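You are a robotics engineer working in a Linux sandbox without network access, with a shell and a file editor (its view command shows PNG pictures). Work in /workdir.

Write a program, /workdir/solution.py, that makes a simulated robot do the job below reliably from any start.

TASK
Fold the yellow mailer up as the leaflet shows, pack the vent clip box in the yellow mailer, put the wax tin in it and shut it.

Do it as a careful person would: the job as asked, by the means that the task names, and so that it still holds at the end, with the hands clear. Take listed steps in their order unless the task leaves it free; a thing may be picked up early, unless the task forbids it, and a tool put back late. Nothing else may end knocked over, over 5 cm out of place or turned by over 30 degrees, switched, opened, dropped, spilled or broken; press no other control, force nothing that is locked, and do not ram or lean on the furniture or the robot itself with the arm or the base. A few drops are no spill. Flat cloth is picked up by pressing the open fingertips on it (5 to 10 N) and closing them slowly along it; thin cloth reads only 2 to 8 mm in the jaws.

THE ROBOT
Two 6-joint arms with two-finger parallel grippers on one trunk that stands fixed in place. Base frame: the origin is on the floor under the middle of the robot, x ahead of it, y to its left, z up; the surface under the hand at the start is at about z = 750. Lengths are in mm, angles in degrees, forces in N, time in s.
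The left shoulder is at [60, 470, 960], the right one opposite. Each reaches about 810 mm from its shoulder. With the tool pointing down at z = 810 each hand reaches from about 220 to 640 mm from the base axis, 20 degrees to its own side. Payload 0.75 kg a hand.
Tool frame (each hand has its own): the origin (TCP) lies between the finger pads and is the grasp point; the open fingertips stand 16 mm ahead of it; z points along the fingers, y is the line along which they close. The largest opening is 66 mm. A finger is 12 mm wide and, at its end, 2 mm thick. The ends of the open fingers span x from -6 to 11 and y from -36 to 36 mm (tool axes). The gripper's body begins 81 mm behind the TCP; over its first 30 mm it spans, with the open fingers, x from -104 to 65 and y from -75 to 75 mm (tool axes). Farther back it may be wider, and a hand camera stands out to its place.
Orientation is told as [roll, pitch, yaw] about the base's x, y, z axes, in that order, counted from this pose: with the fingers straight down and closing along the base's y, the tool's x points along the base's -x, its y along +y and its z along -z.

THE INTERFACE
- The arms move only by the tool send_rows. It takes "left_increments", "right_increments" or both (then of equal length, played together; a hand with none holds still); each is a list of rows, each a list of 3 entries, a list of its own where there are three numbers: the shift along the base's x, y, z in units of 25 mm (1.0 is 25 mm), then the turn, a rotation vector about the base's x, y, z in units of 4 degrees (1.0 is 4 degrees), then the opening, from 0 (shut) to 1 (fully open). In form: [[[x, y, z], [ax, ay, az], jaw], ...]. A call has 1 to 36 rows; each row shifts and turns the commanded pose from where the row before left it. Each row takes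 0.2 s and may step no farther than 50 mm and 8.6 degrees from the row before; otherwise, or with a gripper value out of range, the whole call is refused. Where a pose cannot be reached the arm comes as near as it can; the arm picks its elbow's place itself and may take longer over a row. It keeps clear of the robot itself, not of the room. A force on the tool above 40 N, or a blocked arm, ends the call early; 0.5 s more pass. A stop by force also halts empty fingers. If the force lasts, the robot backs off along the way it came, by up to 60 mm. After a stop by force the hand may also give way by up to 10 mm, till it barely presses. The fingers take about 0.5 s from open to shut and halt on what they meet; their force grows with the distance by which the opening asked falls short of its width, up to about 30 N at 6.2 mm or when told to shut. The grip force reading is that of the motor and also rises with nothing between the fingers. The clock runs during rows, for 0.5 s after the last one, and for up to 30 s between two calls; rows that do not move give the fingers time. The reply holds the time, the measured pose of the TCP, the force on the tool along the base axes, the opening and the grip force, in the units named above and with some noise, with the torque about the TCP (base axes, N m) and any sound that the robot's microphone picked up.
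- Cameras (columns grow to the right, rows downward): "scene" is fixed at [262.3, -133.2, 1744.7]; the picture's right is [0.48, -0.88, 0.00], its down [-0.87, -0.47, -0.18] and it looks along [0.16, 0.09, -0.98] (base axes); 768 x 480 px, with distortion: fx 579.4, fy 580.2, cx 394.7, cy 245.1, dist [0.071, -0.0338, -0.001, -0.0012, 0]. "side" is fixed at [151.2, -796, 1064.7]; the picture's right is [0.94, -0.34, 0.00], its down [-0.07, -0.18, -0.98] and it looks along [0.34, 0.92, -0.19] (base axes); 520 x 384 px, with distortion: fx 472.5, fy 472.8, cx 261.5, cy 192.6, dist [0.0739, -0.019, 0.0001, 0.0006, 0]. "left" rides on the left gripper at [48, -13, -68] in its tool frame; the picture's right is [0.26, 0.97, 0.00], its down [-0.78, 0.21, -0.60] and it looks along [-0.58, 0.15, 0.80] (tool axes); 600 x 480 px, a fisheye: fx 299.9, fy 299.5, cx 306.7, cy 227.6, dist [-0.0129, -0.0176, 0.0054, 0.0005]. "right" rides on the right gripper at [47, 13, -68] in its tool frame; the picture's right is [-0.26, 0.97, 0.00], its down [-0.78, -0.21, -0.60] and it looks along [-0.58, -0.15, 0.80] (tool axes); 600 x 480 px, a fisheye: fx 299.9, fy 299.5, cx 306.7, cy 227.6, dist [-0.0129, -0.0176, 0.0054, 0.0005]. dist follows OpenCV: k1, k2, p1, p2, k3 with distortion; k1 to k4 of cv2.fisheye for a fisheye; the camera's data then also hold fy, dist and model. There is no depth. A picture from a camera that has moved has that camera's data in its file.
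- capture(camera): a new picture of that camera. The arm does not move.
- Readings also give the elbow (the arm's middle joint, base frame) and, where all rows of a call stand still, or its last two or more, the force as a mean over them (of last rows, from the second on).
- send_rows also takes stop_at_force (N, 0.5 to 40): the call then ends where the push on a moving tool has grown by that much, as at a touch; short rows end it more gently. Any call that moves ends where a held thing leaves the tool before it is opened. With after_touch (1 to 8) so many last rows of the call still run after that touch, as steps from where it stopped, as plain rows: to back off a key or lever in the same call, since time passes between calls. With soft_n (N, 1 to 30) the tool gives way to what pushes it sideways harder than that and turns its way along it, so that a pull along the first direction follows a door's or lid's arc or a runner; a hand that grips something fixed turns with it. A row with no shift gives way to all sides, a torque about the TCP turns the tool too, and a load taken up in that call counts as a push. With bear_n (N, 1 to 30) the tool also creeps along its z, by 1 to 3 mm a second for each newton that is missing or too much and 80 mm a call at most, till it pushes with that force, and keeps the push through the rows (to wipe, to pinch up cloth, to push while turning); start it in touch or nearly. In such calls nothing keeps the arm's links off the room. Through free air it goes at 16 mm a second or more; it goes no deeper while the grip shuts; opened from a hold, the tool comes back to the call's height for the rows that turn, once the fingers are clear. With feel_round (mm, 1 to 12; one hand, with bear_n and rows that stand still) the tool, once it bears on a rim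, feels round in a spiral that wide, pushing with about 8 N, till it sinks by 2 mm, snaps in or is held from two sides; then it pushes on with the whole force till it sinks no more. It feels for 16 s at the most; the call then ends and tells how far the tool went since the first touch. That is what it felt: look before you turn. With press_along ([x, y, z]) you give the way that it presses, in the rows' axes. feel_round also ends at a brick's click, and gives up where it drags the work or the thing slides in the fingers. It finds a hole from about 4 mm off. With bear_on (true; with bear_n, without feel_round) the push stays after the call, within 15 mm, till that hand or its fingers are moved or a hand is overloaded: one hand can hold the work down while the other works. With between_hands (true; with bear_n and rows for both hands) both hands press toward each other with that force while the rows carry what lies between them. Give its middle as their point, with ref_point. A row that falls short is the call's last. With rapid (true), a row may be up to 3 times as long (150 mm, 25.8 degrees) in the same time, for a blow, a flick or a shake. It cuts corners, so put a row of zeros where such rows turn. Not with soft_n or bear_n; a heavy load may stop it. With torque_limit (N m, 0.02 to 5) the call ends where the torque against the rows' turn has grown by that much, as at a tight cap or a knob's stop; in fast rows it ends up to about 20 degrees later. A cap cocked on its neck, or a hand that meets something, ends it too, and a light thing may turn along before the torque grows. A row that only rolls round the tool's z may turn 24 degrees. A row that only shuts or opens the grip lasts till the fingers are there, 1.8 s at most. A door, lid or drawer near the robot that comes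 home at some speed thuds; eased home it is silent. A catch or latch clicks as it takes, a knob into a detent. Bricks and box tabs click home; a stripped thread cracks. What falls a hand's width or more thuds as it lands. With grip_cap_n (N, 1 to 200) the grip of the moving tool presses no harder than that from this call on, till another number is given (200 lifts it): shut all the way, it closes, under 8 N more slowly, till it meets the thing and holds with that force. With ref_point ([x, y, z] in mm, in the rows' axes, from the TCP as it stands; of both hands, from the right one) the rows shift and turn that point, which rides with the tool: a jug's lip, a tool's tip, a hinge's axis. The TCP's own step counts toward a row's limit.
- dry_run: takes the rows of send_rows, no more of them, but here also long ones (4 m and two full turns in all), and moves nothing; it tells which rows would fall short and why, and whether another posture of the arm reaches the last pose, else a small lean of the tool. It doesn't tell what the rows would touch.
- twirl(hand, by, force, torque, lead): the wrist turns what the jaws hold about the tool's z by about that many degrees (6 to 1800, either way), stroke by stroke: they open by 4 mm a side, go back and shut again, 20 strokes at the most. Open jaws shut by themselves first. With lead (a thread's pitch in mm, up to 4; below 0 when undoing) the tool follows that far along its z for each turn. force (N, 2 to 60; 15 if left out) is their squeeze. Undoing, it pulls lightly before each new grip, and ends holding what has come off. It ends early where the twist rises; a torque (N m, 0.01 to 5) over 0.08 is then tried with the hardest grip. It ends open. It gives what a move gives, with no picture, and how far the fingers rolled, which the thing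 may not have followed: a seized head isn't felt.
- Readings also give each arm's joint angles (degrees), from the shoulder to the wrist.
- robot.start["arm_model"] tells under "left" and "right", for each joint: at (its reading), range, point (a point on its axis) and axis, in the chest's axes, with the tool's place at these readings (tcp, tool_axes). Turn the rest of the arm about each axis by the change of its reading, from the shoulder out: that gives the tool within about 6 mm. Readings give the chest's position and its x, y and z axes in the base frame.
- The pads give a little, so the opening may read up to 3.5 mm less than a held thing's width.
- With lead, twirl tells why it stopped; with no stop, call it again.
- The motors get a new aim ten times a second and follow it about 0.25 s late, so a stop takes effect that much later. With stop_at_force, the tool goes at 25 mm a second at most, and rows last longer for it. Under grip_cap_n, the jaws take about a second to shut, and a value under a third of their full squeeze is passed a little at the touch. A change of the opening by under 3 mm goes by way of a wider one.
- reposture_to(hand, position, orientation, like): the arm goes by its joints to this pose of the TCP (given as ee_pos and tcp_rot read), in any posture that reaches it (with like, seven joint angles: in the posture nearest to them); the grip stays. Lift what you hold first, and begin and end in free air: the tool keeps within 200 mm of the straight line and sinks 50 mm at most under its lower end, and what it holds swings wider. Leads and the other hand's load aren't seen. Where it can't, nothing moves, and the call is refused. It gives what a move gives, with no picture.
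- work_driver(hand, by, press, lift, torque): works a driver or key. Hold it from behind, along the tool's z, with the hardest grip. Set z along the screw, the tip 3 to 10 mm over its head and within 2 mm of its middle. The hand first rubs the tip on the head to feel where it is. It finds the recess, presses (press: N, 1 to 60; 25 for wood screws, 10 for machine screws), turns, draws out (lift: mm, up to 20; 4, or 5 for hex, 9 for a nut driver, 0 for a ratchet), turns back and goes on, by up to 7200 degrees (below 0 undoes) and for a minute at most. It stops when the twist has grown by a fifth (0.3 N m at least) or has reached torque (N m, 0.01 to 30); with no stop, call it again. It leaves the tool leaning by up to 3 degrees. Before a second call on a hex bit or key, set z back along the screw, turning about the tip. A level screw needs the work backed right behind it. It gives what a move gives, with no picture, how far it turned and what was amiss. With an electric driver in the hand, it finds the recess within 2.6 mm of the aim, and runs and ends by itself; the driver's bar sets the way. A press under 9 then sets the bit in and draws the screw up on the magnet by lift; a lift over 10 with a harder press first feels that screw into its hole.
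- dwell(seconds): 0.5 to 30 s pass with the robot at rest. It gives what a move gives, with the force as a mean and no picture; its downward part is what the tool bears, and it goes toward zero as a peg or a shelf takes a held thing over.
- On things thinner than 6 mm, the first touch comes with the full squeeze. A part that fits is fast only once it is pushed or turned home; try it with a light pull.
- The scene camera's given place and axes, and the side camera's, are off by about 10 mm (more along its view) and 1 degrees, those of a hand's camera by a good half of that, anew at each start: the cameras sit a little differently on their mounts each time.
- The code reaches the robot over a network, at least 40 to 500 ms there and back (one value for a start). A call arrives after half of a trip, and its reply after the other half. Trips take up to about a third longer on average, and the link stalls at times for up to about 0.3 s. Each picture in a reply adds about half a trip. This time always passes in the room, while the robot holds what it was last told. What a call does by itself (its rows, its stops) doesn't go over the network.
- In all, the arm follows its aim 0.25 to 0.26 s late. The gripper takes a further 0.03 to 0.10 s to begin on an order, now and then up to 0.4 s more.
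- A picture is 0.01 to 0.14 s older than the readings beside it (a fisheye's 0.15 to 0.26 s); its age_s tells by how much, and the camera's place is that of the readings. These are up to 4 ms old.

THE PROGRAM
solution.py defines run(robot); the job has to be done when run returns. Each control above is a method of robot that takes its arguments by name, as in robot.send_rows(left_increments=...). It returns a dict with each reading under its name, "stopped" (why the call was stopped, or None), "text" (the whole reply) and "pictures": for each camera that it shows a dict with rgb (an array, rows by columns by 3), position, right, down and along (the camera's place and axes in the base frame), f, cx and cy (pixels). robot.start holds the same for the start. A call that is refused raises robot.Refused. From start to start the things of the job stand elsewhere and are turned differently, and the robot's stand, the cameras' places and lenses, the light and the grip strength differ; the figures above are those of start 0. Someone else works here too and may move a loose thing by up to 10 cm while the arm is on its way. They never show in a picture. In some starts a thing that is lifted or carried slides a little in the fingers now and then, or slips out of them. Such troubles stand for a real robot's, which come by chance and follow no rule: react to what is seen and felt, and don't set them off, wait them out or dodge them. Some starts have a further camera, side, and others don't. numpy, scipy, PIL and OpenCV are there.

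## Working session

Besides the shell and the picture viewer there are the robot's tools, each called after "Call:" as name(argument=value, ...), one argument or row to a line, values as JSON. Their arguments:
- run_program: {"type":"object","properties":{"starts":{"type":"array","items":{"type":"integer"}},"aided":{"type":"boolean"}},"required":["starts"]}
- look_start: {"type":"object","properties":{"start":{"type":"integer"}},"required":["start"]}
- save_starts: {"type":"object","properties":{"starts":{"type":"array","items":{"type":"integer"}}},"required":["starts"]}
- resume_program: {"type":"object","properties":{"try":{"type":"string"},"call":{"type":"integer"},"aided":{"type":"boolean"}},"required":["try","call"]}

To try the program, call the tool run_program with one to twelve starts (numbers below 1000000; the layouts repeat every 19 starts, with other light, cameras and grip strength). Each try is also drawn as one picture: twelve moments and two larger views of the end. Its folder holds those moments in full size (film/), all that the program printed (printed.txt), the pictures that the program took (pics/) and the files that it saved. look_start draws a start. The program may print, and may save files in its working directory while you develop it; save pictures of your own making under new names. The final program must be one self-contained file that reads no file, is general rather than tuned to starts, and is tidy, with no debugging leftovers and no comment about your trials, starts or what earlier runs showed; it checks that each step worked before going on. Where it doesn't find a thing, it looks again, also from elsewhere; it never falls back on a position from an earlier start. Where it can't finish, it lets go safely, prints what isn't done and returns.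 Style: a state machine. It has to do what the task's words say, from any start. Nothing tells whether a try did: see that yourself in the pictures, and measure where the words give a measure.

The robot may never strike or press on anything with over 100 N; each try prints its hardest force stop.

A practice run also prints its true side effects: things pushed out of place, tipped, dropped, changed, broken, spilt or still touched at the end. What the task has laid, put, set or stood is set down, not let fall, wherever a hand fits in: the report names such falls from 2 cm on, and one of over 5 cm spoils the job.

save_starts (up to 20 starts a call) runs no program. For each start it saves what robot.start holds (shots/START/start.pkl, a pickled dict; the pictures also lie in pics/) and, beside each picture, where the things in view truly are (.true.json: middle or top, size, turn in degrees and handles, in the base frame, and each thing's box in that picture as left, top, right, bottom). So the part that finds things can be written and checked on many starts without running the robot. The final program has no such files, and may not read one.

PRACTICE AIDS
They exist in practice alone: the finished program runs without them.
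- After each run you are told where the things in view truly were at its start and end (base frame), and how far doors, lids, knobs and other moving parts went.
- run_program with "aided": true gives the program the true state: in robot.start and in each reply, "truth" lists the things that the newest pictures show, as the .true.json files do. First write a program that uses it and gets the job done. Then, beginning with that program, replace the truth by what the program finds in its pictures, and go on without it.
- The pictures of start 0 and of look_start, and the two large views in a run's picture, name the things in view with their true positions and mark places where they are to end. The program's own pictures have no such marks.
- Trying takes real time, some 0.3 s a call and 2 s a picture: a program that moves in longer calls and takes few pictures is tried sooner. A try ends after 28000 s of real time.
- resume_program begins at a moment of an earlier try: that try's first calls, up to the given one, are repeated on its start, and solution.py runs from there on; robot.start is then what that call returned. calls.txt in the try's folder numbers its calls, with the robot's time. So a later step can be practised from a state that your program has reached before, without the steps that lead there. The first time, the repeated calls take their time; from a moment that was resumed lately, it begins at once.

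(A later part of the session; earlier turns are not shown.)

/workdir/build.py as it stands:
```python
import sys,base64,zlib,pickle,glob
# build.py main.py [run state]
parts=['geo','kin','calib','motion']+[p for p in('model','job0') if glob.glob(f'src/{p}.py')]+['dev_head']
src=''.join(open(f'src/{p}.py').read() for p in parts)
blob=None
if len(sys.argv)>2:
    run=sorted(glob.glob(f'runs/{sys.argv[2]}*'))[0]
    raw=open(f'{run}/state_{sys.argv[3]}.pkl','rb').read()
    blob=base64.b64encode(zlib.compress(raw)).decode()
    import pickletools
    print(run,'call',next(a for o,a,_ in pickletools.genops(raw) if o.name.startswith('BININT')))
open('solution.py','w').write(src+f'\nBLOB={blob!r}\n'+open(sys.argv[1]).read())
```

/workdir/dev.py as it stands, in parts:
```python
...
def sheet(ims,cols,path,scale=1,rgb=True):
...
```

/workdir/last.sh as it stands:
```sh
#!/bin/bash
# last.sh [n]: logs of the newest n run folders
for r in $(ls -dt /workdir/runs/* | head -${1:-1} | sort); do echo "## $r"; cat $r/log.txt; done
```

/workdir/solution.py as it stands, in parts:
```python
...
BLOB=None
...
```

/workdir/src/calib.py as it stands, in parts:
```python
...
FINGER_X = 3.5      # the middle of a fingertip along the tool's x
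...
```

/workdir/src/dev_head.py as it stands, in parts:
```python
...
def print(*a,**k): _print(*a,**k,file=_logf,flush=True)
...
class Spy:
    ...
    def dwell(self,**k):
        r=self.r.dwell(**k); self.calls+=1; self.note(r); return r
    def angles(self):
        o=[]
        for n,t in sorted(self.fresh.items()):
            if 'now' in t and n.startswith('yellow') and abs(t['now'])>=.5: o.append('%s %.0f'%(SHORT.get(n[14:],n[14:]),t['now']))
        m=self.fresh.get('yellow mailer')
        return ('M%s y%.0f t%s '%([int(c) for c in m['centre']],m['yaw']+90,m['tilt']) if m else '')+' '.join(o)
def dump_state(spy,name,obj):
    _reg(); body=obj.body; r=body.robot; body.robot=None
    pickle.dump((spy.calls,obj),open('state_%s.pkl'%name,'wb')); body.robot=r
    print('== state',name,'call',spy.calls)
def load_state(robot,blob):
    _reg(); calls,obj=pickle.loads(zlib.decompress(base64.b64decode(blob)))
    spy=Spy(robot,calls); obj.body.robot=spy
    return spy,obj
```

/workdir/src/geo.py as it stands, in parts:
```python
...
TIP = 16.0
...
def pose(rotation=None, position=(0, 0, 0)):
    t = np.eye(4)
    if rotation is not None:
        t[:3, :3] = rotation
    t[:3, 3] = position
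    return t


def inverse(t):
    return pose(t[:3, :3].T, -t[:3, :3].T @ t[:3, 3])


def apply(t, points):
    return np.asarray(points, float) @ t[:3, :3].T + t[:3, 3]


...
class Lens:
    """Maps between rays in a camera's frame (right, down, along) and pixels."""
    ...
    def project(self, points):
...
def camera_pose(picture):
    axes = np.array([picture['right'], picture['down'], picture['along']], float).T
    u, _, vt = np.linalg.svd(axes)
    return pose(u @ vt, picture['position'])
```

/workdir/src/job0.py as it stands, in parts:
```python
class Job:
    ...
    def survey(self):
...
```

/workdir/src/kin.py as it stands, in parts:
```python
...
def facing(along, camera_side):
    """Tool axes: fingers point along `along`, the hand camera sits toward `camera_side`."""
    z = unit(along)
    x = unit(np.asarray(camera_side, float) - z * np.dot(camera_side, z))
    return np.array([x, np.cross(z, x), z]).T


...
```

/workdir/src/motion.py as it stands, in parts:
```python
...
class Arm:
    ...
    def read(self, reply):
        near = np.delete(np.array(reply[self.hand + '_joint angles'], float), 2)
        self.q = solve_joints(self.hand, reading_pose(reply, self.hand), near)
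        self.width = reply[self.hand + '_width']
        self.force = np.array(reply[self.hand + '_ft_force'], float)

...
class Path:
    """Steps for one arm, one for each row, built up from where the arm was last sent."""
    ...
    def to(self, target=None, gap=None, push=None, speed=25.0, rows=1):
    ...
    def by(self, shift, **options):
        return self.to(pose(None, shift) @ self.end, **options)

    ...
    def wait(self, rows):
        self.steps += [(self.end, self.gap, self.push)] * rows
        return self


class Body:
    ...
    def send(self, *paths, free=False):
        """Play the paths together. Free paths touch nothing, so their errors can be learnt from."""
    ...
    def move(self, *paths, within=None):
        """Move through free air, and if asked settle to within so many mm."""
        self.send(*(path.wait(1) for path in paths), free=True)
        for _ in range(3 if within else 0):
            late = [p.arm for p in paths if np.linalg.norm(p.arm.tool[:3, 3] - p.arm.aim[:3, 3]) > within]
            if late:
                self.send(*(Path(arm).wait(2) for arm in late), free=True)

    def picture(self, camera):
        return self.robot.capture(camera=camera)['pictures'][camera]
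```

```bash
cd /workdir; sed -i 's/^STIFFNESS = .*/STIFFNESS = np.array([1.5, 4.6, 4.0, 0.5, 1.5, 0.5])       # N m per degree/' src/motion.py; cat >> src/dev_head.py <<'E'
class Lab:
    def __init__(s,robot):
        if BLOB: s.spy,s.job=load_state(robot,BLOB)
        else: s.spy=Spy(robot); s.job=Job(s.spy); s.job.survey(); dump_state(s.spy,'cal',s.job)
        s.body=s.job.body; s.L,s.R=s.job.left,s.job.right; s.pics=[]
    def tip(s,p,along,cam,y=0):
        return s.job.frame@pose(facing(along,cam),p)@pose(None,(-FINGER_X,-y,-TIP))
    def where(s,a,y=0): return apply(inverse(s.job.frame)@a.tool,(FINGER_X,y,TIP))
    def see(s,label,*cams,a=None,y=0):
        o={}
        for c in cams:
            p=s.body.picture(c); o.update(s.spy.fresh)
            im=p['rgb'].copy(); cv2.putText(im,label,(8,22),0,.7,(255,0,0),2); s.pics.append(im)
        s.spy.fresh=o or s.spy.fresh
        print('%-10s t%.0f'%(label,s.spy.log[-1][2]['time'] if s.spy.log else 0),(s.where(a,y),a.force) if a else '',s.spy.angles())
    def done(s,cols=4,h=360):
        ims=[cv2.resize(i,(int(h*1.25),h),interpolation=cv2.INTER_AREA) if i.shape[1]!=768 else cv2.resize(i[:,84:684],(int(h*1.25),h),interpolation=cv2.INTER_AREA) for i in s.pics]
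        if ims:
            while len(ims)%cols: ims.append(ims[0]*0)
            cv2.imwrite('sheet.png',np.vstack([np.hstack(ims[i:i+cols]) for i in range(0,len(ims),cols)])[...,::-1])
        pickle.dump(s.spy.log,open('moves.pkl','wb'))
def run(robot):
    lab=Lab(robot)
    try: main(lab,lab.body,lab.L,lab.R)
    except Trouble as e: print('TROUBLE',e); lab.see('trouble','side','scene')
    finally: lab.done()
E
cat >> last.sh <<'E'
cp $r/sheet.png /workdir/pics/a.png 2>/dev/null
E
cat > exp4.py <<'E'
def main(lab,body,L,R):
    tip=lab.tip
    hl=((0.1,-.55,-1),(-1,0,0))
    al=((0,1,-1),(-1,0,0)); y=-33   # lower finger of the right hand
    body.move(Path(L).to(tip((0,40,20),*hl),gap=0),Path(R).to(tip((0,-232,60),*al,y)).to(tip((0,-232,12),*al,y)),within=1)
    body.send(Path(L).to(tip((0,40,4),*hl),push=(0,0,-8),speed=5).wait(1))
    lab.see('hold',a=L)
    body.send(Path(R).to(tip((25,-230,0),*al,y),push=(0,0,-3),speed=5).wait(1))
    lab.see('down','right',a=R,y=y)
    for v in(-221,-218,-215):
        body.send(Path(R).to(tip((25,v,0),*al,y),speed=2).wait(1))
        lab.see('in %d'%v,'right',a=R,y=y)
    for ang in(3,6,10,15,25,40):
        r=122
        body.send(Path(R).to(tip((25,-93-r*math.cos(math.radians(ang)),r*math.sin(math.radians(ang))),*al,y),push=(0,0,0),speed=3).wait(1))
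        lab.see('up %d'%ang,'side',a=R,y=y)
    body.move(Path(R).by((0,-70,0)))
    lab.see('free','side',a=R,y=y)
    lab.spy.dwell(seconds=10); lab.see('later','side')
E
python3 build.py exp4.py 006 cal
```

```text
runs/006_start14 call 24
```

Call:
resume_program(
  try="006_start14",
  call=24,
  aided=true,
)

```text
start 14: the program ran to its end; ended at 70 s after 14 calls; force stops 1, the hardest at 40 N; side effects: mailer is still touched; picture: runs/007_start14/film.png
truly, at the start (base frame, mm): yellow mailer middle [370.0, 50.0, 751.0], turned -90.0 degrees; vent clip box middle [470.0, 282.0, 758.0], turned 16.0 degrees; yellow mailer inside top [374.0, 50.0, 753.0], turned -90.0 degrees; wax tin middle [354.0, -222.0, 758.0], turned -72.0 degrees; yellow mailer left inner wall middle [370.0, 238.0, 751.0], turned to -0.0 degrees (shut 90.0, open 0.0); yellow mailer left wall top middle [370.0, 206.0, 751.0], turned to -0.0 degrees (shut 90.0, open 0.0); yellow mailer left outer wall middle [370.0, 173.0, 751.0], turned to -0.0 degrees (shut 90.0, open 0.0); yellow mailer left front ear middle [296.0, 160.0, 751.0], turned to -0.0 degrees (shut 90.0, open 0.0); yellow mailer left back ear middle [445.0, 160.0, 751.0], turned to 0.0 degrees (shut 90.0, open 0.0); yellow mailer right front ear middle [296.0, -60.0, 751.0], turned to -0.0 degrees (shut 90.0, open 0.0); yellow mailer right outer wall middle [370.0, -73.0, 751.0], turned to -0.0 degrees (shut 90.0, open 0.0); yellow mailer right wall top middle [370.0, -106.0, 751.0], turned to -0.0 degrees (shut 90.0, open 0.0); pivot cap middle [315.0, 415.0, 756.0], turned -90.0 degrees; yellow mailer right inner wall middle [370.0, -138.0, 751.0], turned to -0.0 degrees (shut 90.0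, open 0.0); yellow mailer front wall middle [294.0, 50.0, 751.0], turned to 0.0 degrees (shut 90.0, open 0.0); yellow mailer left lid wing middle [520.0, 153.0, 751.0], turned to 0.0 degrees (shut 90.0, open 0.0)
truly, at the end (base frame, mm): yellow mailer middle [372.0, 48.0, 751.0], turned -90.0 degrees; vent clip box middle [470.0, 282.0, 758.0], turned 16.0 degrees; yellow mailer inside top [376.0, 48.0, 753.0], turned -90.0 degrees; wax tin middle [358.0, -222.0, 758.0], turned -73.0 degrees; yellow mailer right inner wall middle [372.0, -140.0, 752.0], turned to -0.0 degrees (shut 90.0, open 0.0); yellow mailer right wall top middle [372.0, -108.0, 752.0], turned to -0.0 degrees (shut 90.0, open 0.0); yellow mailer left outer wall middle [372.0, 171.0, 752.0], turned to 0.0 degrees (shut 90.0, open 0.0); yellow mailer front wall middle [296.0, 48.0, 752.0], turned to 0.0 degrees (shut 90.0, open 0.0); yellow mailer back wall middle [448.0, 48.0, 752.0], turned to 0.0 degrees (shut 90.0, open 0.0); yellow mailer left front ear middle [297.0, 158.0, 752.0], turned to 0.0 degrees (shut 90.0, open 0.0); yellow mailer left back ear middle [446.0, 158.0, 752.0], turned to 0.0 degrees (shut 90.0, open 0.0); yellow mailer right outer wall middle [372.0, -75.0, 752.0], turned to 0.1 degrees (shut 90.0, open 0.0); yellow mailer left wall top middle [372.0, 204.0, 752.0], turned to -0.0 degrees (shut 90.0, open 0.0); yellow mailer right back ear middle [446.0, -62.0, 752.0], turned to 0.0 degrees (shut 90.0, open 0.0); yellow mailer left inner wall middle [372.0, 236.0, 752.0], turned to -0.0 degrees (shut 90.0, open 0.0); yellow mailer right front ear middle [297.0, -62.0, 752.0], turned to 0.0 degrees (shut 90.0, open 0.0)
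truly, parts that move: yellow mailer left inner wall turns from 90 (shut) to 0 (open) degrees: -0 at the start, -0 to -0 on the way, -0 at the end; yellow mailer left wall top turns from 90 (shut) to 0 (open) degrees: -0 at the start, -0 to -0 on the way, -0 at the end; yellow mailer left outer wall turns from 90 (shut) to 0 (open) degrees: -0 at the start, -0 to -0 on the way, 0 at the end; yellow mailer left front ear turns from 90 (shut) to 0 (open) degrees: -0 at the start, -0 to -0 on the way, 0 at the end; yellow mailer left back ear turns from 90 (shut) to 0 (open) degrees: 0 at the start, 0 to 0 on the way, 0 at the end; yellow mailer right front ear turns from 90 (shut) to 0 (open) degrees: -0 at the start, -0 to -0 on the way, 0 at the end; yellow mailer right outer wall turns from 90 (shut) to 0 (open) degrees: -0 at the start, -0 to 0.1 on the way, 0.1 at the end; yellow mailer right wall top turns from 90 (shut) to 0 (open) degrees: -0 at the start, -0 to -0 on the way, -0 at the end
```

```bash
cd /workdir; ./last.sh
```

```text
## /workdir/runs/007_start14
hold       t60 (array([-1.2, 41.1,  6.1]), array([-6.2,  8.3, 20.4])) M[371, 49, 751] y0 t0 
down       t62 (array([  25.8, -227.3,    3.6]), array([-1.9,  0.6, 12.8])) M[371, 49, 751] y0 t0 
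in -221    t65 (array([  26.8, -228.1,    2.8]), array([-13.3, -13.6,  23.8])) M[371, 49, 751] y0 t0 
in -218    t67 (array([  26.9, -228. ,    2.8]), array([-16.1, -18.2,  28.1])) M[371, 49, 751] y0 t0 
   ! 36 stops so far: 1, the hardest at 40 N
   ! 36 stopped in row 3 (right hand): the force on the tool passed its limit at 40 N (the readings are from after the stop); the commanded pose is now the measured one
TROUBLE a move ended early (stopped in row 3 (right hand): the force on the tool passed its limit at 40 N (the readings are from after the stop); the commanded pose is now the measured one)
trouble    t69  M[372, 48, 751] y0 t0 
```

View /workdir/pics/a.png

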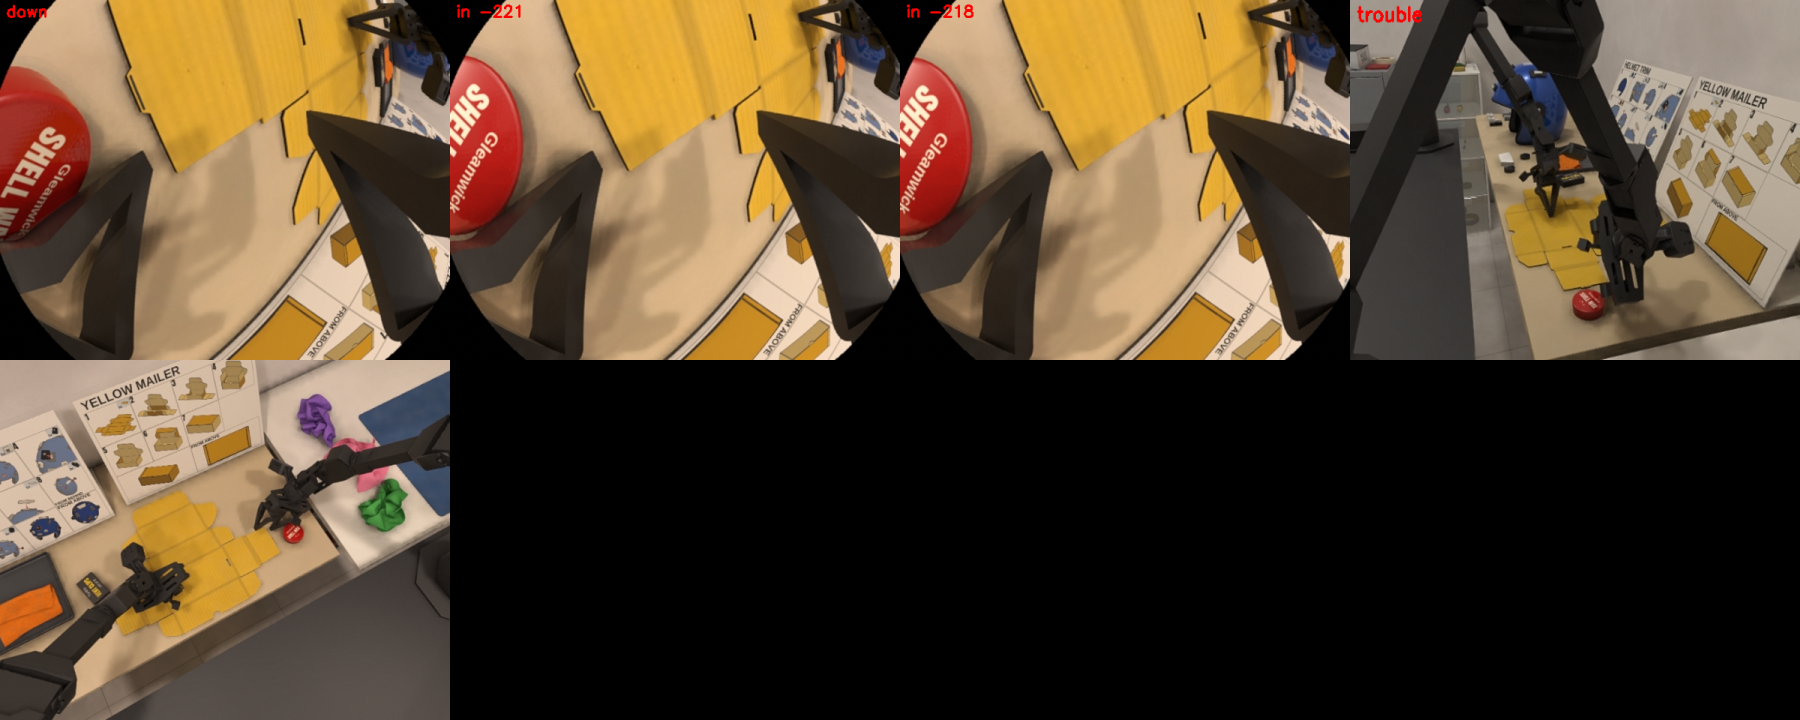

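```bash
cd /workdir; cat > t7.py <<'E'
exec(open('dev.py').read())
data=pickle.load(open('cal1.pkl','rb'))
ims=[]
def line(im,pic,T,a,b,col):
    P=np.linspace(a,b,200);c=apply(inverse(T),P);p=Lens(pic).project(c)[c[:,2]>30]
    for x in p[::3]: cv2.circle(im,tuple(int(v*1.5) for v in x),1,col,-1)
for k in(4,15,20):
    d=data[k];pic=d[2][2];T=d[4]@d[3];im=cv2.resize(pic['rgb'],None,fx=1.5,fy=1.5)
    line(im,pic,T,(250,-400,750),(250,600,750),(255,0,0))
    line(im,pic,T,(170,-700,833),(170,700,833),(0,255,0))
    line(im,pic,T,(170,-700,793),(170,700,793),(0,255,255))
    ims.append(im[:,:900] if k!=20 else im[:,252:])
st=pickle.load(open('shots/0/start.pkl','rb'));pic=st['pictures']['side'];T=camera_pose(pic);im=cv2.resize(pic['rgb'],None,fx=1.5,fy=1.5)
line(im,pic,T,(250,-400,750),(250,600,750),(255,0,0));line(im,pic,T,(170,-700,833),(170,700,833),(0,255,0));ims.append(im)
sheet(ims,2,'pics/a.png',.85)
E
python3 t7.py
```

```text
(no output)
```

View /workdir/pics/a.png

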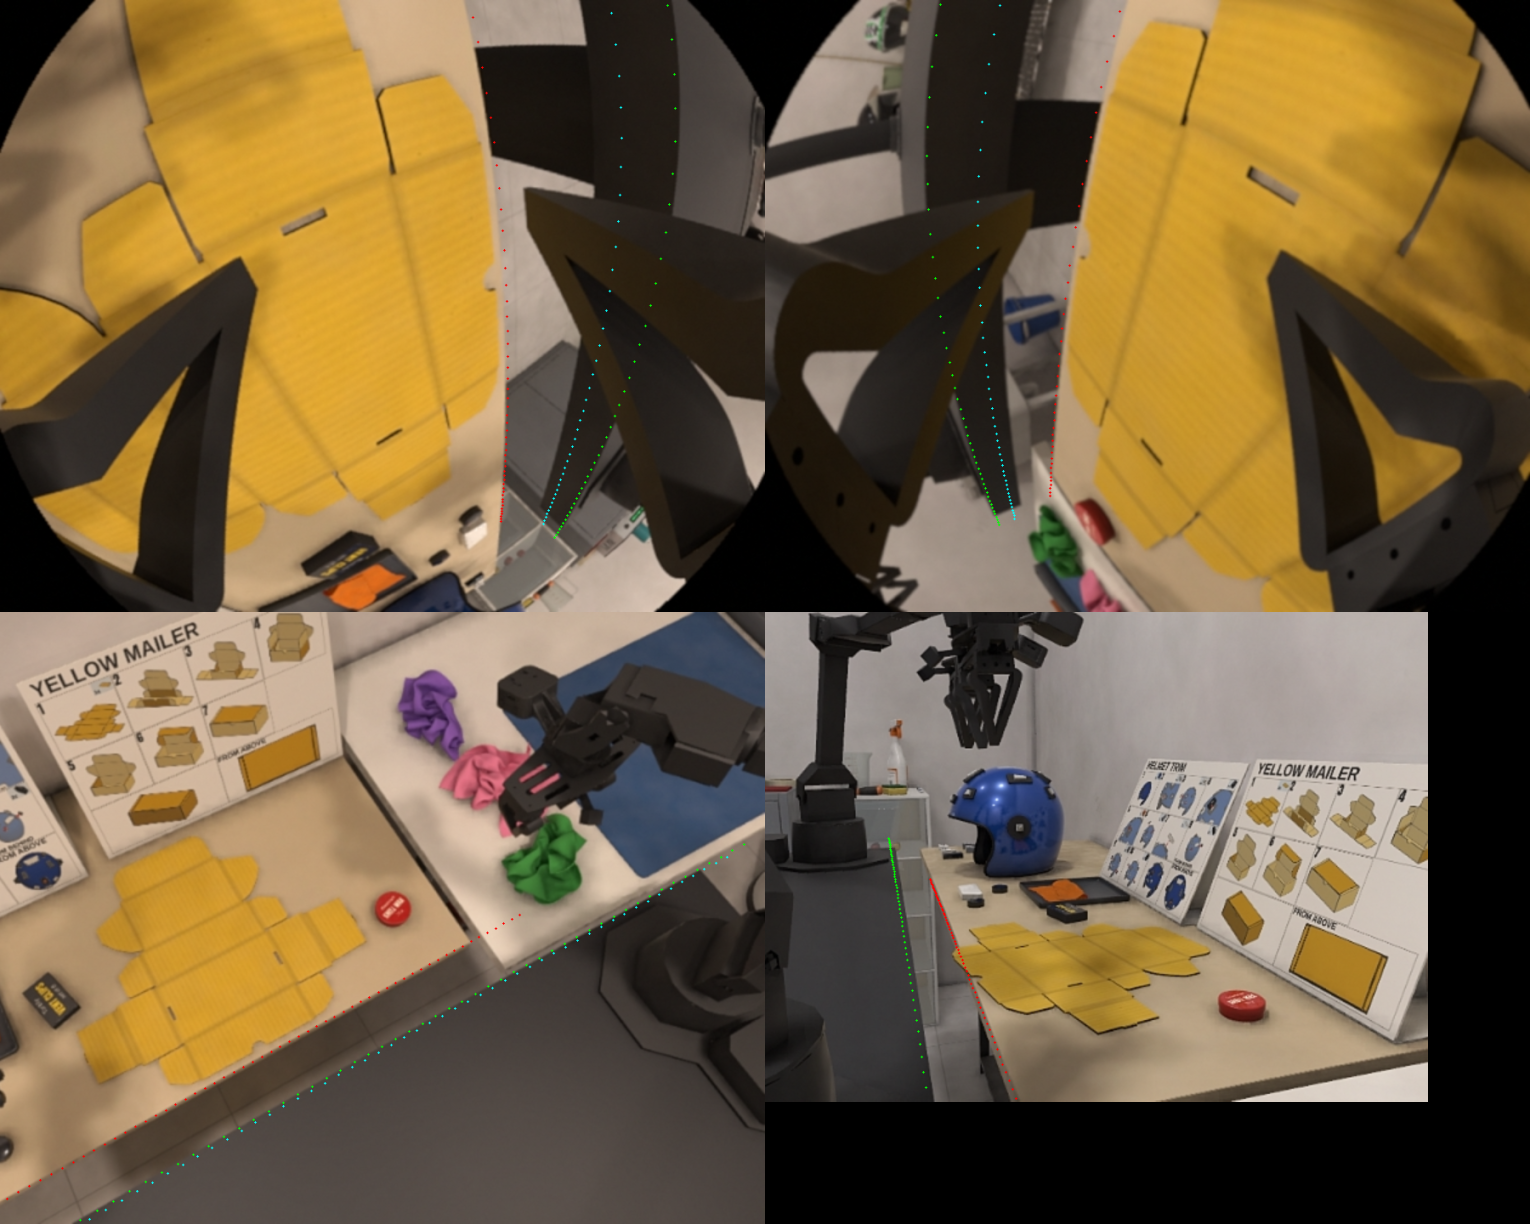

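```bash
cd /workdir && ls && wc -l src/* && cat build.py && cat last.sh && cat src/geo.py src/kin.py
```

```text
build.py
cal1.pkl
dev.py
exp1.py
exp2.py
exp3.py
exp4.py
last.sh
pics
runs
shots
show.py
solution.py
src
start0
t1.py
t2.py
t3.py
t4.py
t5.py
t6.py
t7.py
  197 src/calib.py
   70 src/dev_head.py
  113 src/geo.py
   42 src/job0.py
   72 src/kin.py
  149 src/motion.py
  643 total
import sys,base64,zlib,pickle,glob
# build.py main.py [run state]
parts=['geo','kin','calib','motion']+[p for p in('model','job0') if glob.glob(f'src/{p}.py')]+['dev_head']
src=''.join(open(f'src/{p}.py').read() for p in parts)
blob=None
if len(sys.argv)>2:
    run=sorted(glob.glob(f'runs/{sys.argv[2]}*'))[0]
    raw=open(f'{run}/state_{sys.argv[3]}.pkl','rb').read()
    blob=base64.b64encode(zlib.compress(raw)).decode()
    import pickletools
    print(run,'call',next(a for o,a,_ in pickletools.genops(raw) if o.name.startswith('BININT')))
open('solution.py','w').write(src+f'\nBLOB={blob!r}\n'+open(sys.argv[1]).read())
#!/bin/bash
# last.sh [n]: logs of the newest n run folders
for r in $(ls -dt /workdir/runs/* | head -${1:-1} | sort); do echo "## $r"; cat $r/log.txt; done
cp $r/sheet.png /workdir/pics/a.png 2>/dev/null
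import math

import cv2
import numpy as np
from scipy.optimize import least_squares
from scipy.spatial.transform import Rotation as Rot

HANDS = ('left', 'right')
SIDE = {'left': 1.0, 'right': -1.0}
X, Y, Z = np.eye(3)
DOWN = np.diag([-1.0, 1.0, -1.0])
TIP = 16.0


def unit(v):
    v = np.asarray(v, float)
    return v / np.linalg.norm(v)


def turn(axis, degrees):
    """Rotation matrix about a unit axis."""
    return cv2.Rodrigues(np.asarray(axis, float) * math.radians(degrees))[0]


def from_rotvec(degrees):
    return cv2.Rodrigues(np.radians(np.asarray(degrees, float)))[0]


def to_rotvec(matrix):
    return Rot.from_matrix(matrix).as_rotvec(degrees=True)


def pose(rotation=None, position=(0, 0, 0)):
    t = np.eye(4)
    if rotation is not None:
        t[:3, :3] = rotation
    t[:3, 3] = position
    return t


def inverse(t):
    return pose(t[:3, :3].T, -t[:3, :3].T @ t[:3, 3])


def apply(t, points):
    return np.asarray(points, float) @ t[:3, :3].T + t[:3, 3]


def about(point, axis, degrees):
    """The motion that turns about the line through point along axis."""
    r = turn(axis, degrees)
    point = np.asarray(point, float)
    return pose(r, point - r @ point)


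def from_rpy(rpy):
    return Rot.from_euler('xyz', rpy, degrees=True).as_matrix() @ DOWN


def to_rpy(rotation):
    return Rot.from_matrix(rotation @ DOWN).as_euler('xyz', degrees=True)


def reading_pose(reply, hand):
    return pose(from_rpy(reply[hand + '_tcp_rot']), reply[hand + '_ee_pos'])


class Lens:
    """Maps between rays in a camera's frame (right, down, along) and pixels."""

    def __init__(self, picture):
        self.f = np.array([picture['f'], picture.get('fy', picture['f'])], float)
        self.c = np.array([picture['cx'], picture['cy']], float)
        self.fisheye = picture.get('model') == 'fisheye'
        self.dist = np.array(picture.get('dist', np.zeros(5)), float)

    def project(self, points):
        p = np.asarray(points, float)
        k = self.dist
        if self.fisheye:
            r = np.maximum(np.hypot(p[..., 0], p[..., 1]), 1e-9)
            th = np.arctan2(r, p[..., 2])
            t2 = np.minimum(th * th, 2.4)
            scale = th * (1 + t2 * (k[0] + t2 * (k[1] + t2 * (k[2] + t2 * k[3])))) / r
            return p[..., :2] * scale[..., None] * self.f + self.c
        z = np.maximum(p[..., 2], 1e-3)
        x, y = p[..., 0] / z, p[..., 1] / z
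        r2 = np.minimum(x * x + y * y, 1.5)
        g = 1 + r2 * (k[0] + r2 * (k[1] + r2 * k[4]))
        xd = x * g + 2 * k[2] * x * y + k[3] * (r2 + 2 * x * x)
        yd = y * g + k[2] * (r2 + 2 * y * y) + 2 * k[3] * x * y
        return np.stack([xd, yd], -1) * self.f + self.c

    def rays(self, pixels):
        d = (np.asarray(pixels, float) - self.c) / self.f
        k = self.dist
        if self.fisheye:
            rd = np.maximum(np.linalg.norm(d, axis=-1), 1e-9)
            th = rd.copy()
            for _ in range(8):
                t2 = th * th
                th = rd / (1 + t2 * (k[0] + t2 * (k[1] + t2 * (k[2] + t2 * k[3]))))
            return np.concatenate([d * (np.sin(th) / rd)[..., None], np.cos(th)[..., None]], -1)
        p = np.concatenate([d, np.ones(d.shape[:-1] + (1,))], -1)
        for _ in range(8):
            p[..., :2] += d - (self.project(p) - self.c) / self.f
        return p / np.linalg.norm(p, axis=-1, keepdims=True)


def camera_pose(picture):
    axes = np.array([picture['right'], picture['down'], picture['along']], float).T
    u, _, vt = np.linalg.svd(axes)
    return pose(u @ vt, picture['position'])


def arm_frames(hand, q):
    """Points and axes of the six joints, and the tool's pose, at joint angles q (degrees)."""
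    s = SIDE[hand]
    axes = [-s * Z, Y, Y, Z, Y, Z]
    links = [(60, s * 470, 960), (0, 0, 0), (60, 0, 300), (0, 0, 300), (0, 0, 0), (0, 0, 0)]
    axes[3], axes[5] = -s * Z, -s * Z
    t = np.eye(4)
    points, directions = [], []
    for link, axis, angle in zip(links, axes, q):
        t = t @ pose(turn(axis, angle), link)
        points.append(t[:3, 3])
        directions.append(t[:3, :3] @ axis)
    return np.array(points), np.array(directions), t @ pose(None, (0, 0, 199.7))


def tool_pose(hand, q):
    return arm_frames(hand, q)[2]


def solve_joints(hand, target, near):
    """Joint angles that put the tool at target; the wrist is kept nearest to the angles near."""
    s = SIDE[hand]
    w = target[:3, 3] - 199.7 * target[:3, 2] - (60, s * 470, 960)
    upper, fore, crook = math.hypot(60, 300), 300.0, math.atan2(60, 300)
    span = min(np.linalg.norm(w), upper + fore - 0.01)
    bend = math.acos(np.clip((span ** 2 - upper ** 2 - fore ** 2) / (2 * upper * fore), -1, 1))
    lean = math.atan2(math.hypot(w[0], w[1]), w[2])
    lean -= math.atan2(fore * math.sin(bend), upper + fore * math.cos(bend))
    q = np.degrees([-s * math.atan2(w[1], w[0]), lean - crook, bend + crook])
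    r = (turn(Z, -s * q[0]) @ turn(Y, q[1] + q[2])).T @ target[:3, :3]
    wrists = []
    for flip in (1, -1):
        pitch = math.atan2(flip * math.hypot(r[0, 2], r[1, 2]), r[2, 2])
        roll = math.atan2(flip * r[1, 2], flip * r[0, 2])
        spin = math.atan2(flip * r[2, 1], -flip * r[2, 0])
        wrist = np.degrees([-s * roll, pitch, -s * spin])
        wrists.append(near[3:] + (wrist - near[3:] + 180) % 360 - 180)
    return np.r_[q, min(wrists, key=lambda a: np.abs(a - near[3:]).sum())]


def jacobian(hand, q):
    """Shift of the TCP (mm) and turn of the tool (degrees) for one degree of each joint."""
    points, axes, tool = arm_frames(hand, q)
    return np.r_[np.cross(axes, tool[:3, 3] - points).T * math.pi / 180, axes.T]


def weight_torques(hand, q):
    """Rough torques (N m) with which the motors bear the arm's own weight."""
    p, axes, tool = arm_frames(hand, q)
    masses = [(0.8, 1, p[1] + 0.68 * (p[2] - p[1])), (0.32, 2, p[2] + 0.35 * (p[3] - p[2])),
              (0.41, 3, p[2] + 0.84 * (p[3] - p[2])), (0.115, 4, p[3] + 45 * tool[:3, 2]),
              (0.75, 5, p[3] + 100 * tool[:3, 2] - 10 * tool[:3, 0])]
    torques = np.zeros(6)
    for mass, link, centre in masses:
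        arms = centre - p[:link + 1]
        torques[:link + 1] += (axes[:link + 1, 0] * arms[:, 1] - axes[:link + 1, 1] * arms[:, 0]) * mass * 0.00981
    return torques


def facing(along, camera_side):
    """Tool axes: fingers point along `along`, the hand camera sits toward `camera_side`."""
    z = unit(along)
    x = unit(np.asarray(camera_side, float) - z * np.dot(camera_side, z))
    return np.array([x, np.cross(z, x), z]).T


def between(a, b, t):
    """The pose a share t of the way from a to b."""
    rotation = from_rotvec(to_rotvec(b[:3, :3] @ a[:3, :3].T) * t) @ a[:3, :3]
    return pose(rotation, a[:3, 3] + (b[:3, 3] - a[:3, 3]) * t)
```

```bash
cd /workdir && cat src/motion.py src/job0.py src/dev_head.py exp4.py
```

```text
# ---------------------------------------------------------------- moving the arms

FULL_GAP = 66.0
SAG = np.array([0, 0.148, 0.125, 0.5, 0.45, 0.3])          # degrees per N m of weight
PLAY = np.array([0.15, 0.19, 0.15, 0.14, 0.17, 0.08])      # degrees a joint trails by friction
PLAY_BY_LOAD = np.array([0, 0.078, 0.07, 0.1, 0.2, 0])
STIFFNESS = np.array([1.5, 4.6, 4.0, 0.5, 1.5, 0.5])       # N m per degree


class Trouble(Exception):
    """A step could not be done."""


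class Arm:
    """One arm: its true pose from the readings, and commands that make up for sag and friction."""

    def __init__(self, hand, reply):
        self.hand = hand
        self.side = SIDE[hand]
        self.bias = np.zeros(6)
        self.mount = NOMINAL_MOUNT[hand]
        self.gap = FULL_GAP
        self.read(reply)
        self.reset()

    def read(self, reply):
        near = np.delete(np.array(reply[self.hand + '_joint angles'], float), 2)
        self.q = solve_joints(self.hand, reading_pose(reply, self.hand), near)
        self.width = reply[self.hand + '_width']
        self.force = np.array(reply[self.hand + '_ft_force'], float)

    def reset(self):
        self.goal = self.q.copy()
        self.trail = np.zeros(6)
        self.push = np.zeros(3)
        self.sent = self.command(self.q, self.trail, self.push)

    @property
    def tool(self):
        return tool_pose(self.hand, self.q + self.bias)

    @property
    def aim(self):
        return tool_pose(self.hand, self.goal + self.bias)

    def command(self, q, trail, push):
        weight = weight_torques(self.hand, q)
        torque = jacobian(self.hand, q)[:3].T @ push * (0.18 / math.pi)
        return q + SAG * weight + trail * (PLAY + PLAY_BY_LOAD * np.abs(weight)) + torque / STIFFNESS

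    def rows(self, steps, free):
        """Rows for steps of (true pose, gap in mm, push in N)."""
        rows = []
        last = self.q if free else self.goal
        before = tool_pose(self.hand, self.sent)
        for target, self.gap, self.push in steps:
            self.goal = solve_joints(self.hand, target, self.goal + self.bias) - self.bias
            self.trail = np.clip(self.trail + (self.goal - last) / 0.12, -1, 1)
            last = self.goal
            self.sent = self.command(self.goal, self.trail, self.push)
            after = tool_pose(self.hand, self.sent)
            rows.append([((after[:3, 3] - before[:3, 3]) / 25).tolist(),
                         (to_rotvec(after[:3, :3] @ before[:3, :3].T) / 4).tolist(),
                         float(np.clip(self.gap / FULL_GAP, 0, 1))])
            before = after
        return rows

    def learn(self):
        """After a move through free air, what is left of the error is put down to the command."""
        self.sent = self.sent + 0.7 * (self.q - self.goal)


class Path:
    """Steps for one arm, one for each row, built up from where the arm was last sent."""

    def __init__(self, arm):
        self.arm = arm
        self.end, self.gap, self.push = arm.aim, arm.gap, arm.push
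        self.steps = []

    def to(self, target=None, gap=None, push=None, speed=25.0, rows=1):
        target = self.end if target is None else target
        gap = self.gap if gap is None else gap
        push = self.push if push is None else np.asarray(push, float)
        length = np.linalg.norm(target[:3, 3] - self.end[:3, 3])
        angle = np.linalg.norm(to_rotvec(target[:3, :3] @ self.end[:3, :3].T))
        count = max(rows, math.ceil(length / speed), math.ceil(angle / min(5.5, 1.0 + speed / 2)))
        for k in range(1, count + 1):
            t = k / count
            self.steps.append((between(self.end, target, t), self.gap + (gap - self.gap) * t,
                               self.push + (push - self.push) * t))
        self.end, self.gap, self.push = target, gap, push
        return self

    def by(self, shift, **options):
        return self.to(pose(None, shift) @ self.end, **options)

    def through(self, targets, **options):
        for target in targets:
            self.to(target, **options)
        return self

    def wait(self, rows):
        self.steps += [(self.end, self.gap, self.push)] * rows
        return self


class Body:
    """The robot's two arms and its cameras."""

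    def __init__(self, robot):
        self.robot = robot
        self.arms = {hand: Arm(hand, robot.start) for hand in HANDS}
        self.cameras = list(robot.start['pictures'])
        self.heard = ''

    def send(self, *paths, free=False):
        """Play the paths together. Free paths touch nothing, so their errors can be learnt from."""
        count = max(len(path.steps) for path in paths)
        for path in paths:
            path.wait(count - len(path.steps))
        self.heard = ''
        for first in range(0, count, 36):
            reply = self.robot.send_rows(**{
                path.arm.hand + '_increments': path.arm.rows(path.steps[first:first + 36], free and first == 0)
                for path in paths})
            self.heard += reply['text']
            for arm in self.arms.values():
                arm.read(reply)
            if reply['stopped'] or 'out of reach' in reply['text']:
                for path in paths:
                    path.arm.reset()
                raise Trouble('a move ended early (%s)' % (reply['stopped'] or 'out of reach'))
        if free:
            for path in paths:
                path.arm.learn()

    def move(self, *paths, within=None):
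        """Move through free air, and if asked settle to within so many mm."""
        self.send(*(path.wait(1) for path in paths), free=True)
        for _ in range(3 if within else 0):
            late = [p.arm for p in paths if np.linalg.norm(p.arm.tool[:3, 3] - p.arm.aim[:3, 3]) > within]
            if late:
                self.send(*(Path(arm).wait(2) for arm in late), free=True)

    def picture(self, camera):
        return self.robot.capture(camera=camera)['pictures'][camera]


class Job:
    def __init__(self, robot):
        self.body = Body(robot)
        self.left, self.right = self.body.arms['left'], self.body.arms['right']

    def park(self, *arms):
        self.body.move(*(Path(arm).to(pose(DOWN, (290, 340 * arm.side, 1050)), gap=FULL_GAP) for arm in arms))

    def survey(self):
        body = self.body
        self.park(self.left, self.right)
        picture = body.picture('scene')
        place, score = search_blank(picture, camera_pose(picture))
        scene, edges = fit_blank(picture, inverse(flat_pose(*place)) @ camera_pose(picture))
        print('blank', place, score, len(edges[0]))
        views, mounts = [], {}
        for arm in (self.left, self.right):
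            s = arm.side
            shots = []
            for (u, v, z), along, cam in (((20, 70, 150), (0, -0.2, -1), (-1, 0, 0)),
                                          ((30, 60, 90), (0.3, -0.7, -1), (-1, 0, 0)),
                                          ((-10, 40, 80), (0.1, -0.5, -1), (-0.3, 1, 0)),
                                          ((-20, 90, 80), (0.1, 0.1, -1), (-0.5, 1, 0)),
                                          ((0, 70, 90), (0.6, -0.3, -1), (-1, 0.3, 0))):
                at = apply(flat_pose(*place), (u, s * v, z))
                body.move(Path(arm).to(pose(facing(np.multiply(along, (1, s, 1)), np.multiply(cam, (1, s, 1))), at)).wait(1))
                shots.append((body.picture(arm.hand), arm.width, arm.q))
            mounts[arm.hand], share = fit_fingers([shot[:2] for shot in shots], NOMINAL_MOUNT[arm.hand])
            print('fingers', share, mounts[arm.hand][:3, 3])
            for picture, _, q in shots:
                seen, edges = fit_blank(picture, inverse(flat_pose(*place)) @ tool_pose(arm.hand, q) @ mounts[arm.hand])
                if edges:
                    views.append((arm.hand, q, seen))
            body.move(Path(arm).to(pose(DOWN, (320, 260 * s, 950))))
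        self.frame, parts, errors = solve_calibration(views, mounts, place)
        print(np.abs(errors).max(0), self.frame[:3, 3], to_rotvec(self.frame[:3, :3]))
        for hand, (bias, mount) in parts.items():
            body.arms[hand].bias, body.arms[hand].mount = bias, mount
            print(hand, bias, mount[:3, 3])
        self.scene = self.frame @ scene


# ---------------------------------------------------------------- dev helpers
import pickle, base64, zlib, time, sys, types
_m=types.ModuleType('sol'); sys.modules['sol']=_m
def _reg():
    for n,c in list(globals().items()):
        if isinstance(c,type) and c.__module__ in('<run_path>','__main__','sol'): c.__module__='sol'; setattr(_m,n,c)
_logf=open('log.txt','w')
_print=print
def print(*a,**k): _print(*a,**k,file=_logf,flush=True)
np.set_printoptions(precision=1, suppress=True, linewidth=170)
SHORT = {'front wall':'F','back wall':'B','left front ear':'LFE','right front ear':'RFE','left back ear':'LBE','right back ear':'RBE','left outer wall':'LO','right outer wall':'RO','left wall top':'LT','right wall top':'RT','left inner wall':'LI','right inner wall':'RI','lid':'LID','left lid wing':'LW','right lid wing':'RW'}
class Spy:
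    def __init__(self, robot, calls=0):
        self.r=robot; self.start=robot.start; self.Refused=robot.Refused; self.calls=calls; self.truth={}; self.log=[]; self.note(robot.start); self.npic=0
    def note(self,r):
        self.last=r; self.fresh={}
        for t in r.get('truth') or []: self.truth[t['name']]=t; self.fresh[t['name']]=t
    def send_rows(self,**k):
        r=self.r.send_rows(**k); self.calls+=1; self.note(r)
        self.log.append((self.calls,k,{a:b for a,b in r.items() if a not in('pictures','text')}))
        known=('time','left_','right_','chest','left joints','right joints')
        for l in r['text'].split('\n'):
            if not l.startswith(known): print('   !',self.calls,l[:200])
        return r
    def capture(self,camera):
        r=self.r.capture(camera=camera); self.calls+=1; self.note(r); return r
    def dwell(self,**k):
        r=self.r.dwell(**k); self.calls+=1; self.note(r); return r
    def angles(self):
        o=[]
        for n,t in sorted(self.fresh.items()):
            if 'now' in t and n.startswith('yellow') and abs(t['now'])>=.5: o.append('%s %.0f'%(SHORT.get(n[14:],n[14:]),t['now']))
        m=self.fresh.get('yellow mailer')
        return ('M%s y%.0f t%s '%([int(c) for c in m['centre']],m['yaw']+90,m['tilt']) if m else '')+' '.join(o)
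def dump_state(spy,name,obj):
    _reg(); body=obj.body; r=body.robot; body.robot=None
    pickle.dump((spy.calls,obj),open('state_%s.pkl'%name,'wb')); body.robot=r
    print('== state',name,'call',spy.calls)
def load_state(robot,blob):
    _reg(); calls,obj=pickle.loads(zlib.decompress(base64.b64decode(blob)))
    spy=Spy(robot,calls); obj.body.robot=spy
    return spy,obj
class Lab:
    def __init__(s,robot):
        if BLOB: s.spy,s.job=load_state(robot,BLOB)
        else: s.spy=Spy(robot); s.job=Job(s.spy); s.job.survey(); dump_state(s.spy,'cal',s.job)
        s.body=s.job.body; s.L,s.R=s.job.left,s.job.right; s.pics=[]
    def tip(s,p,along,cam,y=0):
        return s.job.frame@pose(facing(along,cam),p)@pose(None,(-FINGER_X,-y,-TIP))
    def where(s,a,y=0): return apply(inverse(s.job.frame)@a.tool,(FINGER_X,y,TIP))
    def see(s,label,*cams,a=None,y=0):
        o={}
        for c in cams:
            p=s.body.picture(c); o.update(s.spy.fresh)
            im=p['rgb'].copy(); cv2.putText(im,label,(8,22),0,.7,(255,0,0),2); s.pics.append(im)
        s.spy.fresh=o or s.spy.fresh
        print('%-10s t%.0f'%(label,s.spy.log[-1][2]['time'] if s.spy.log else 0),(s.where(a,y),a.force) if a else '',s.spy.angles())
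    def done(s,cols=4,h=360):
        ims=[cv2.resize(i,(int(h*1.25),h),interpolation=cv2.INTER_AREA) if i.shape[1]!=768 else cv2.resize(i[:,84:684],(int(h*1.25),h),interpolation=cv2.INTER_AREA) for i in s.pics]
        if ims:
            while len(ims)%cols: ims.append(ims[0]*0)
            cv2.imwrite('sheet.png',np.vstack([np.hstack(ims[i:i+cols]) for i in range(0,len(ims),cols)])[...,::-1])
        pickle.dump(s.spy.log,open('moves.pkl','wb'))
def run(robot):
    lab=Lab(robot)
    try: main(lab,lab.body,lab.L,lab.R)
    except Trouble as e: print('TROUBLE',e); lab.see('trouble','side','scene')
    finally: lab.done()
def main(lab,body,L,R):
    tip=lab.tip
    hl=((0.1,-.55,-1),(-1,0,0))
    al=((0,1,-1),(-1,0,0)); y=-33   # lower finger of the right hand
    body.move(Path(L).to(tip((0,40,20),*hl),gap=0),Path(R).to(tip((0,-232,60),*al,y)).to(tip((0,-232,12),*al,y)),within=1)
    body.send(Path(L).to(tip((0,40,4),*hl),push=(0,0,-8),speed=5).wait(1))
    lab.see('hold',a=L)
    body.send(Path(R).to(tip((25,-230,0),*al,y),push=(0,0,-3),speed=5).wait(1))
    lab.see('down','right',a=R,y=y)
    for v in(-221,-218,-215):
        body.send(Path(R).to(tip((25,v,0),*al,y),speed=2).wait(1))
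        lab.see('in %d'%v,'right',a=R,y=y)
    for ang in(3,6,10,15,25,40):
        r=122
        body.send(Path(R).to(tip((25,-93-r*math.cos(math.radians(ang)),r*math.sin(math.radians(ang))),*al,y),push=(0,0,0),speed=3).wait(1))
        lab.see('up %d'%ang,'side',a=R,y=y)
    body.move(Path(R).by((0,-70,0)))
    lab.see('free','side',a=R,y=y)
    lab.spy.dwell(seconds=10); lab.see('later','side')
```

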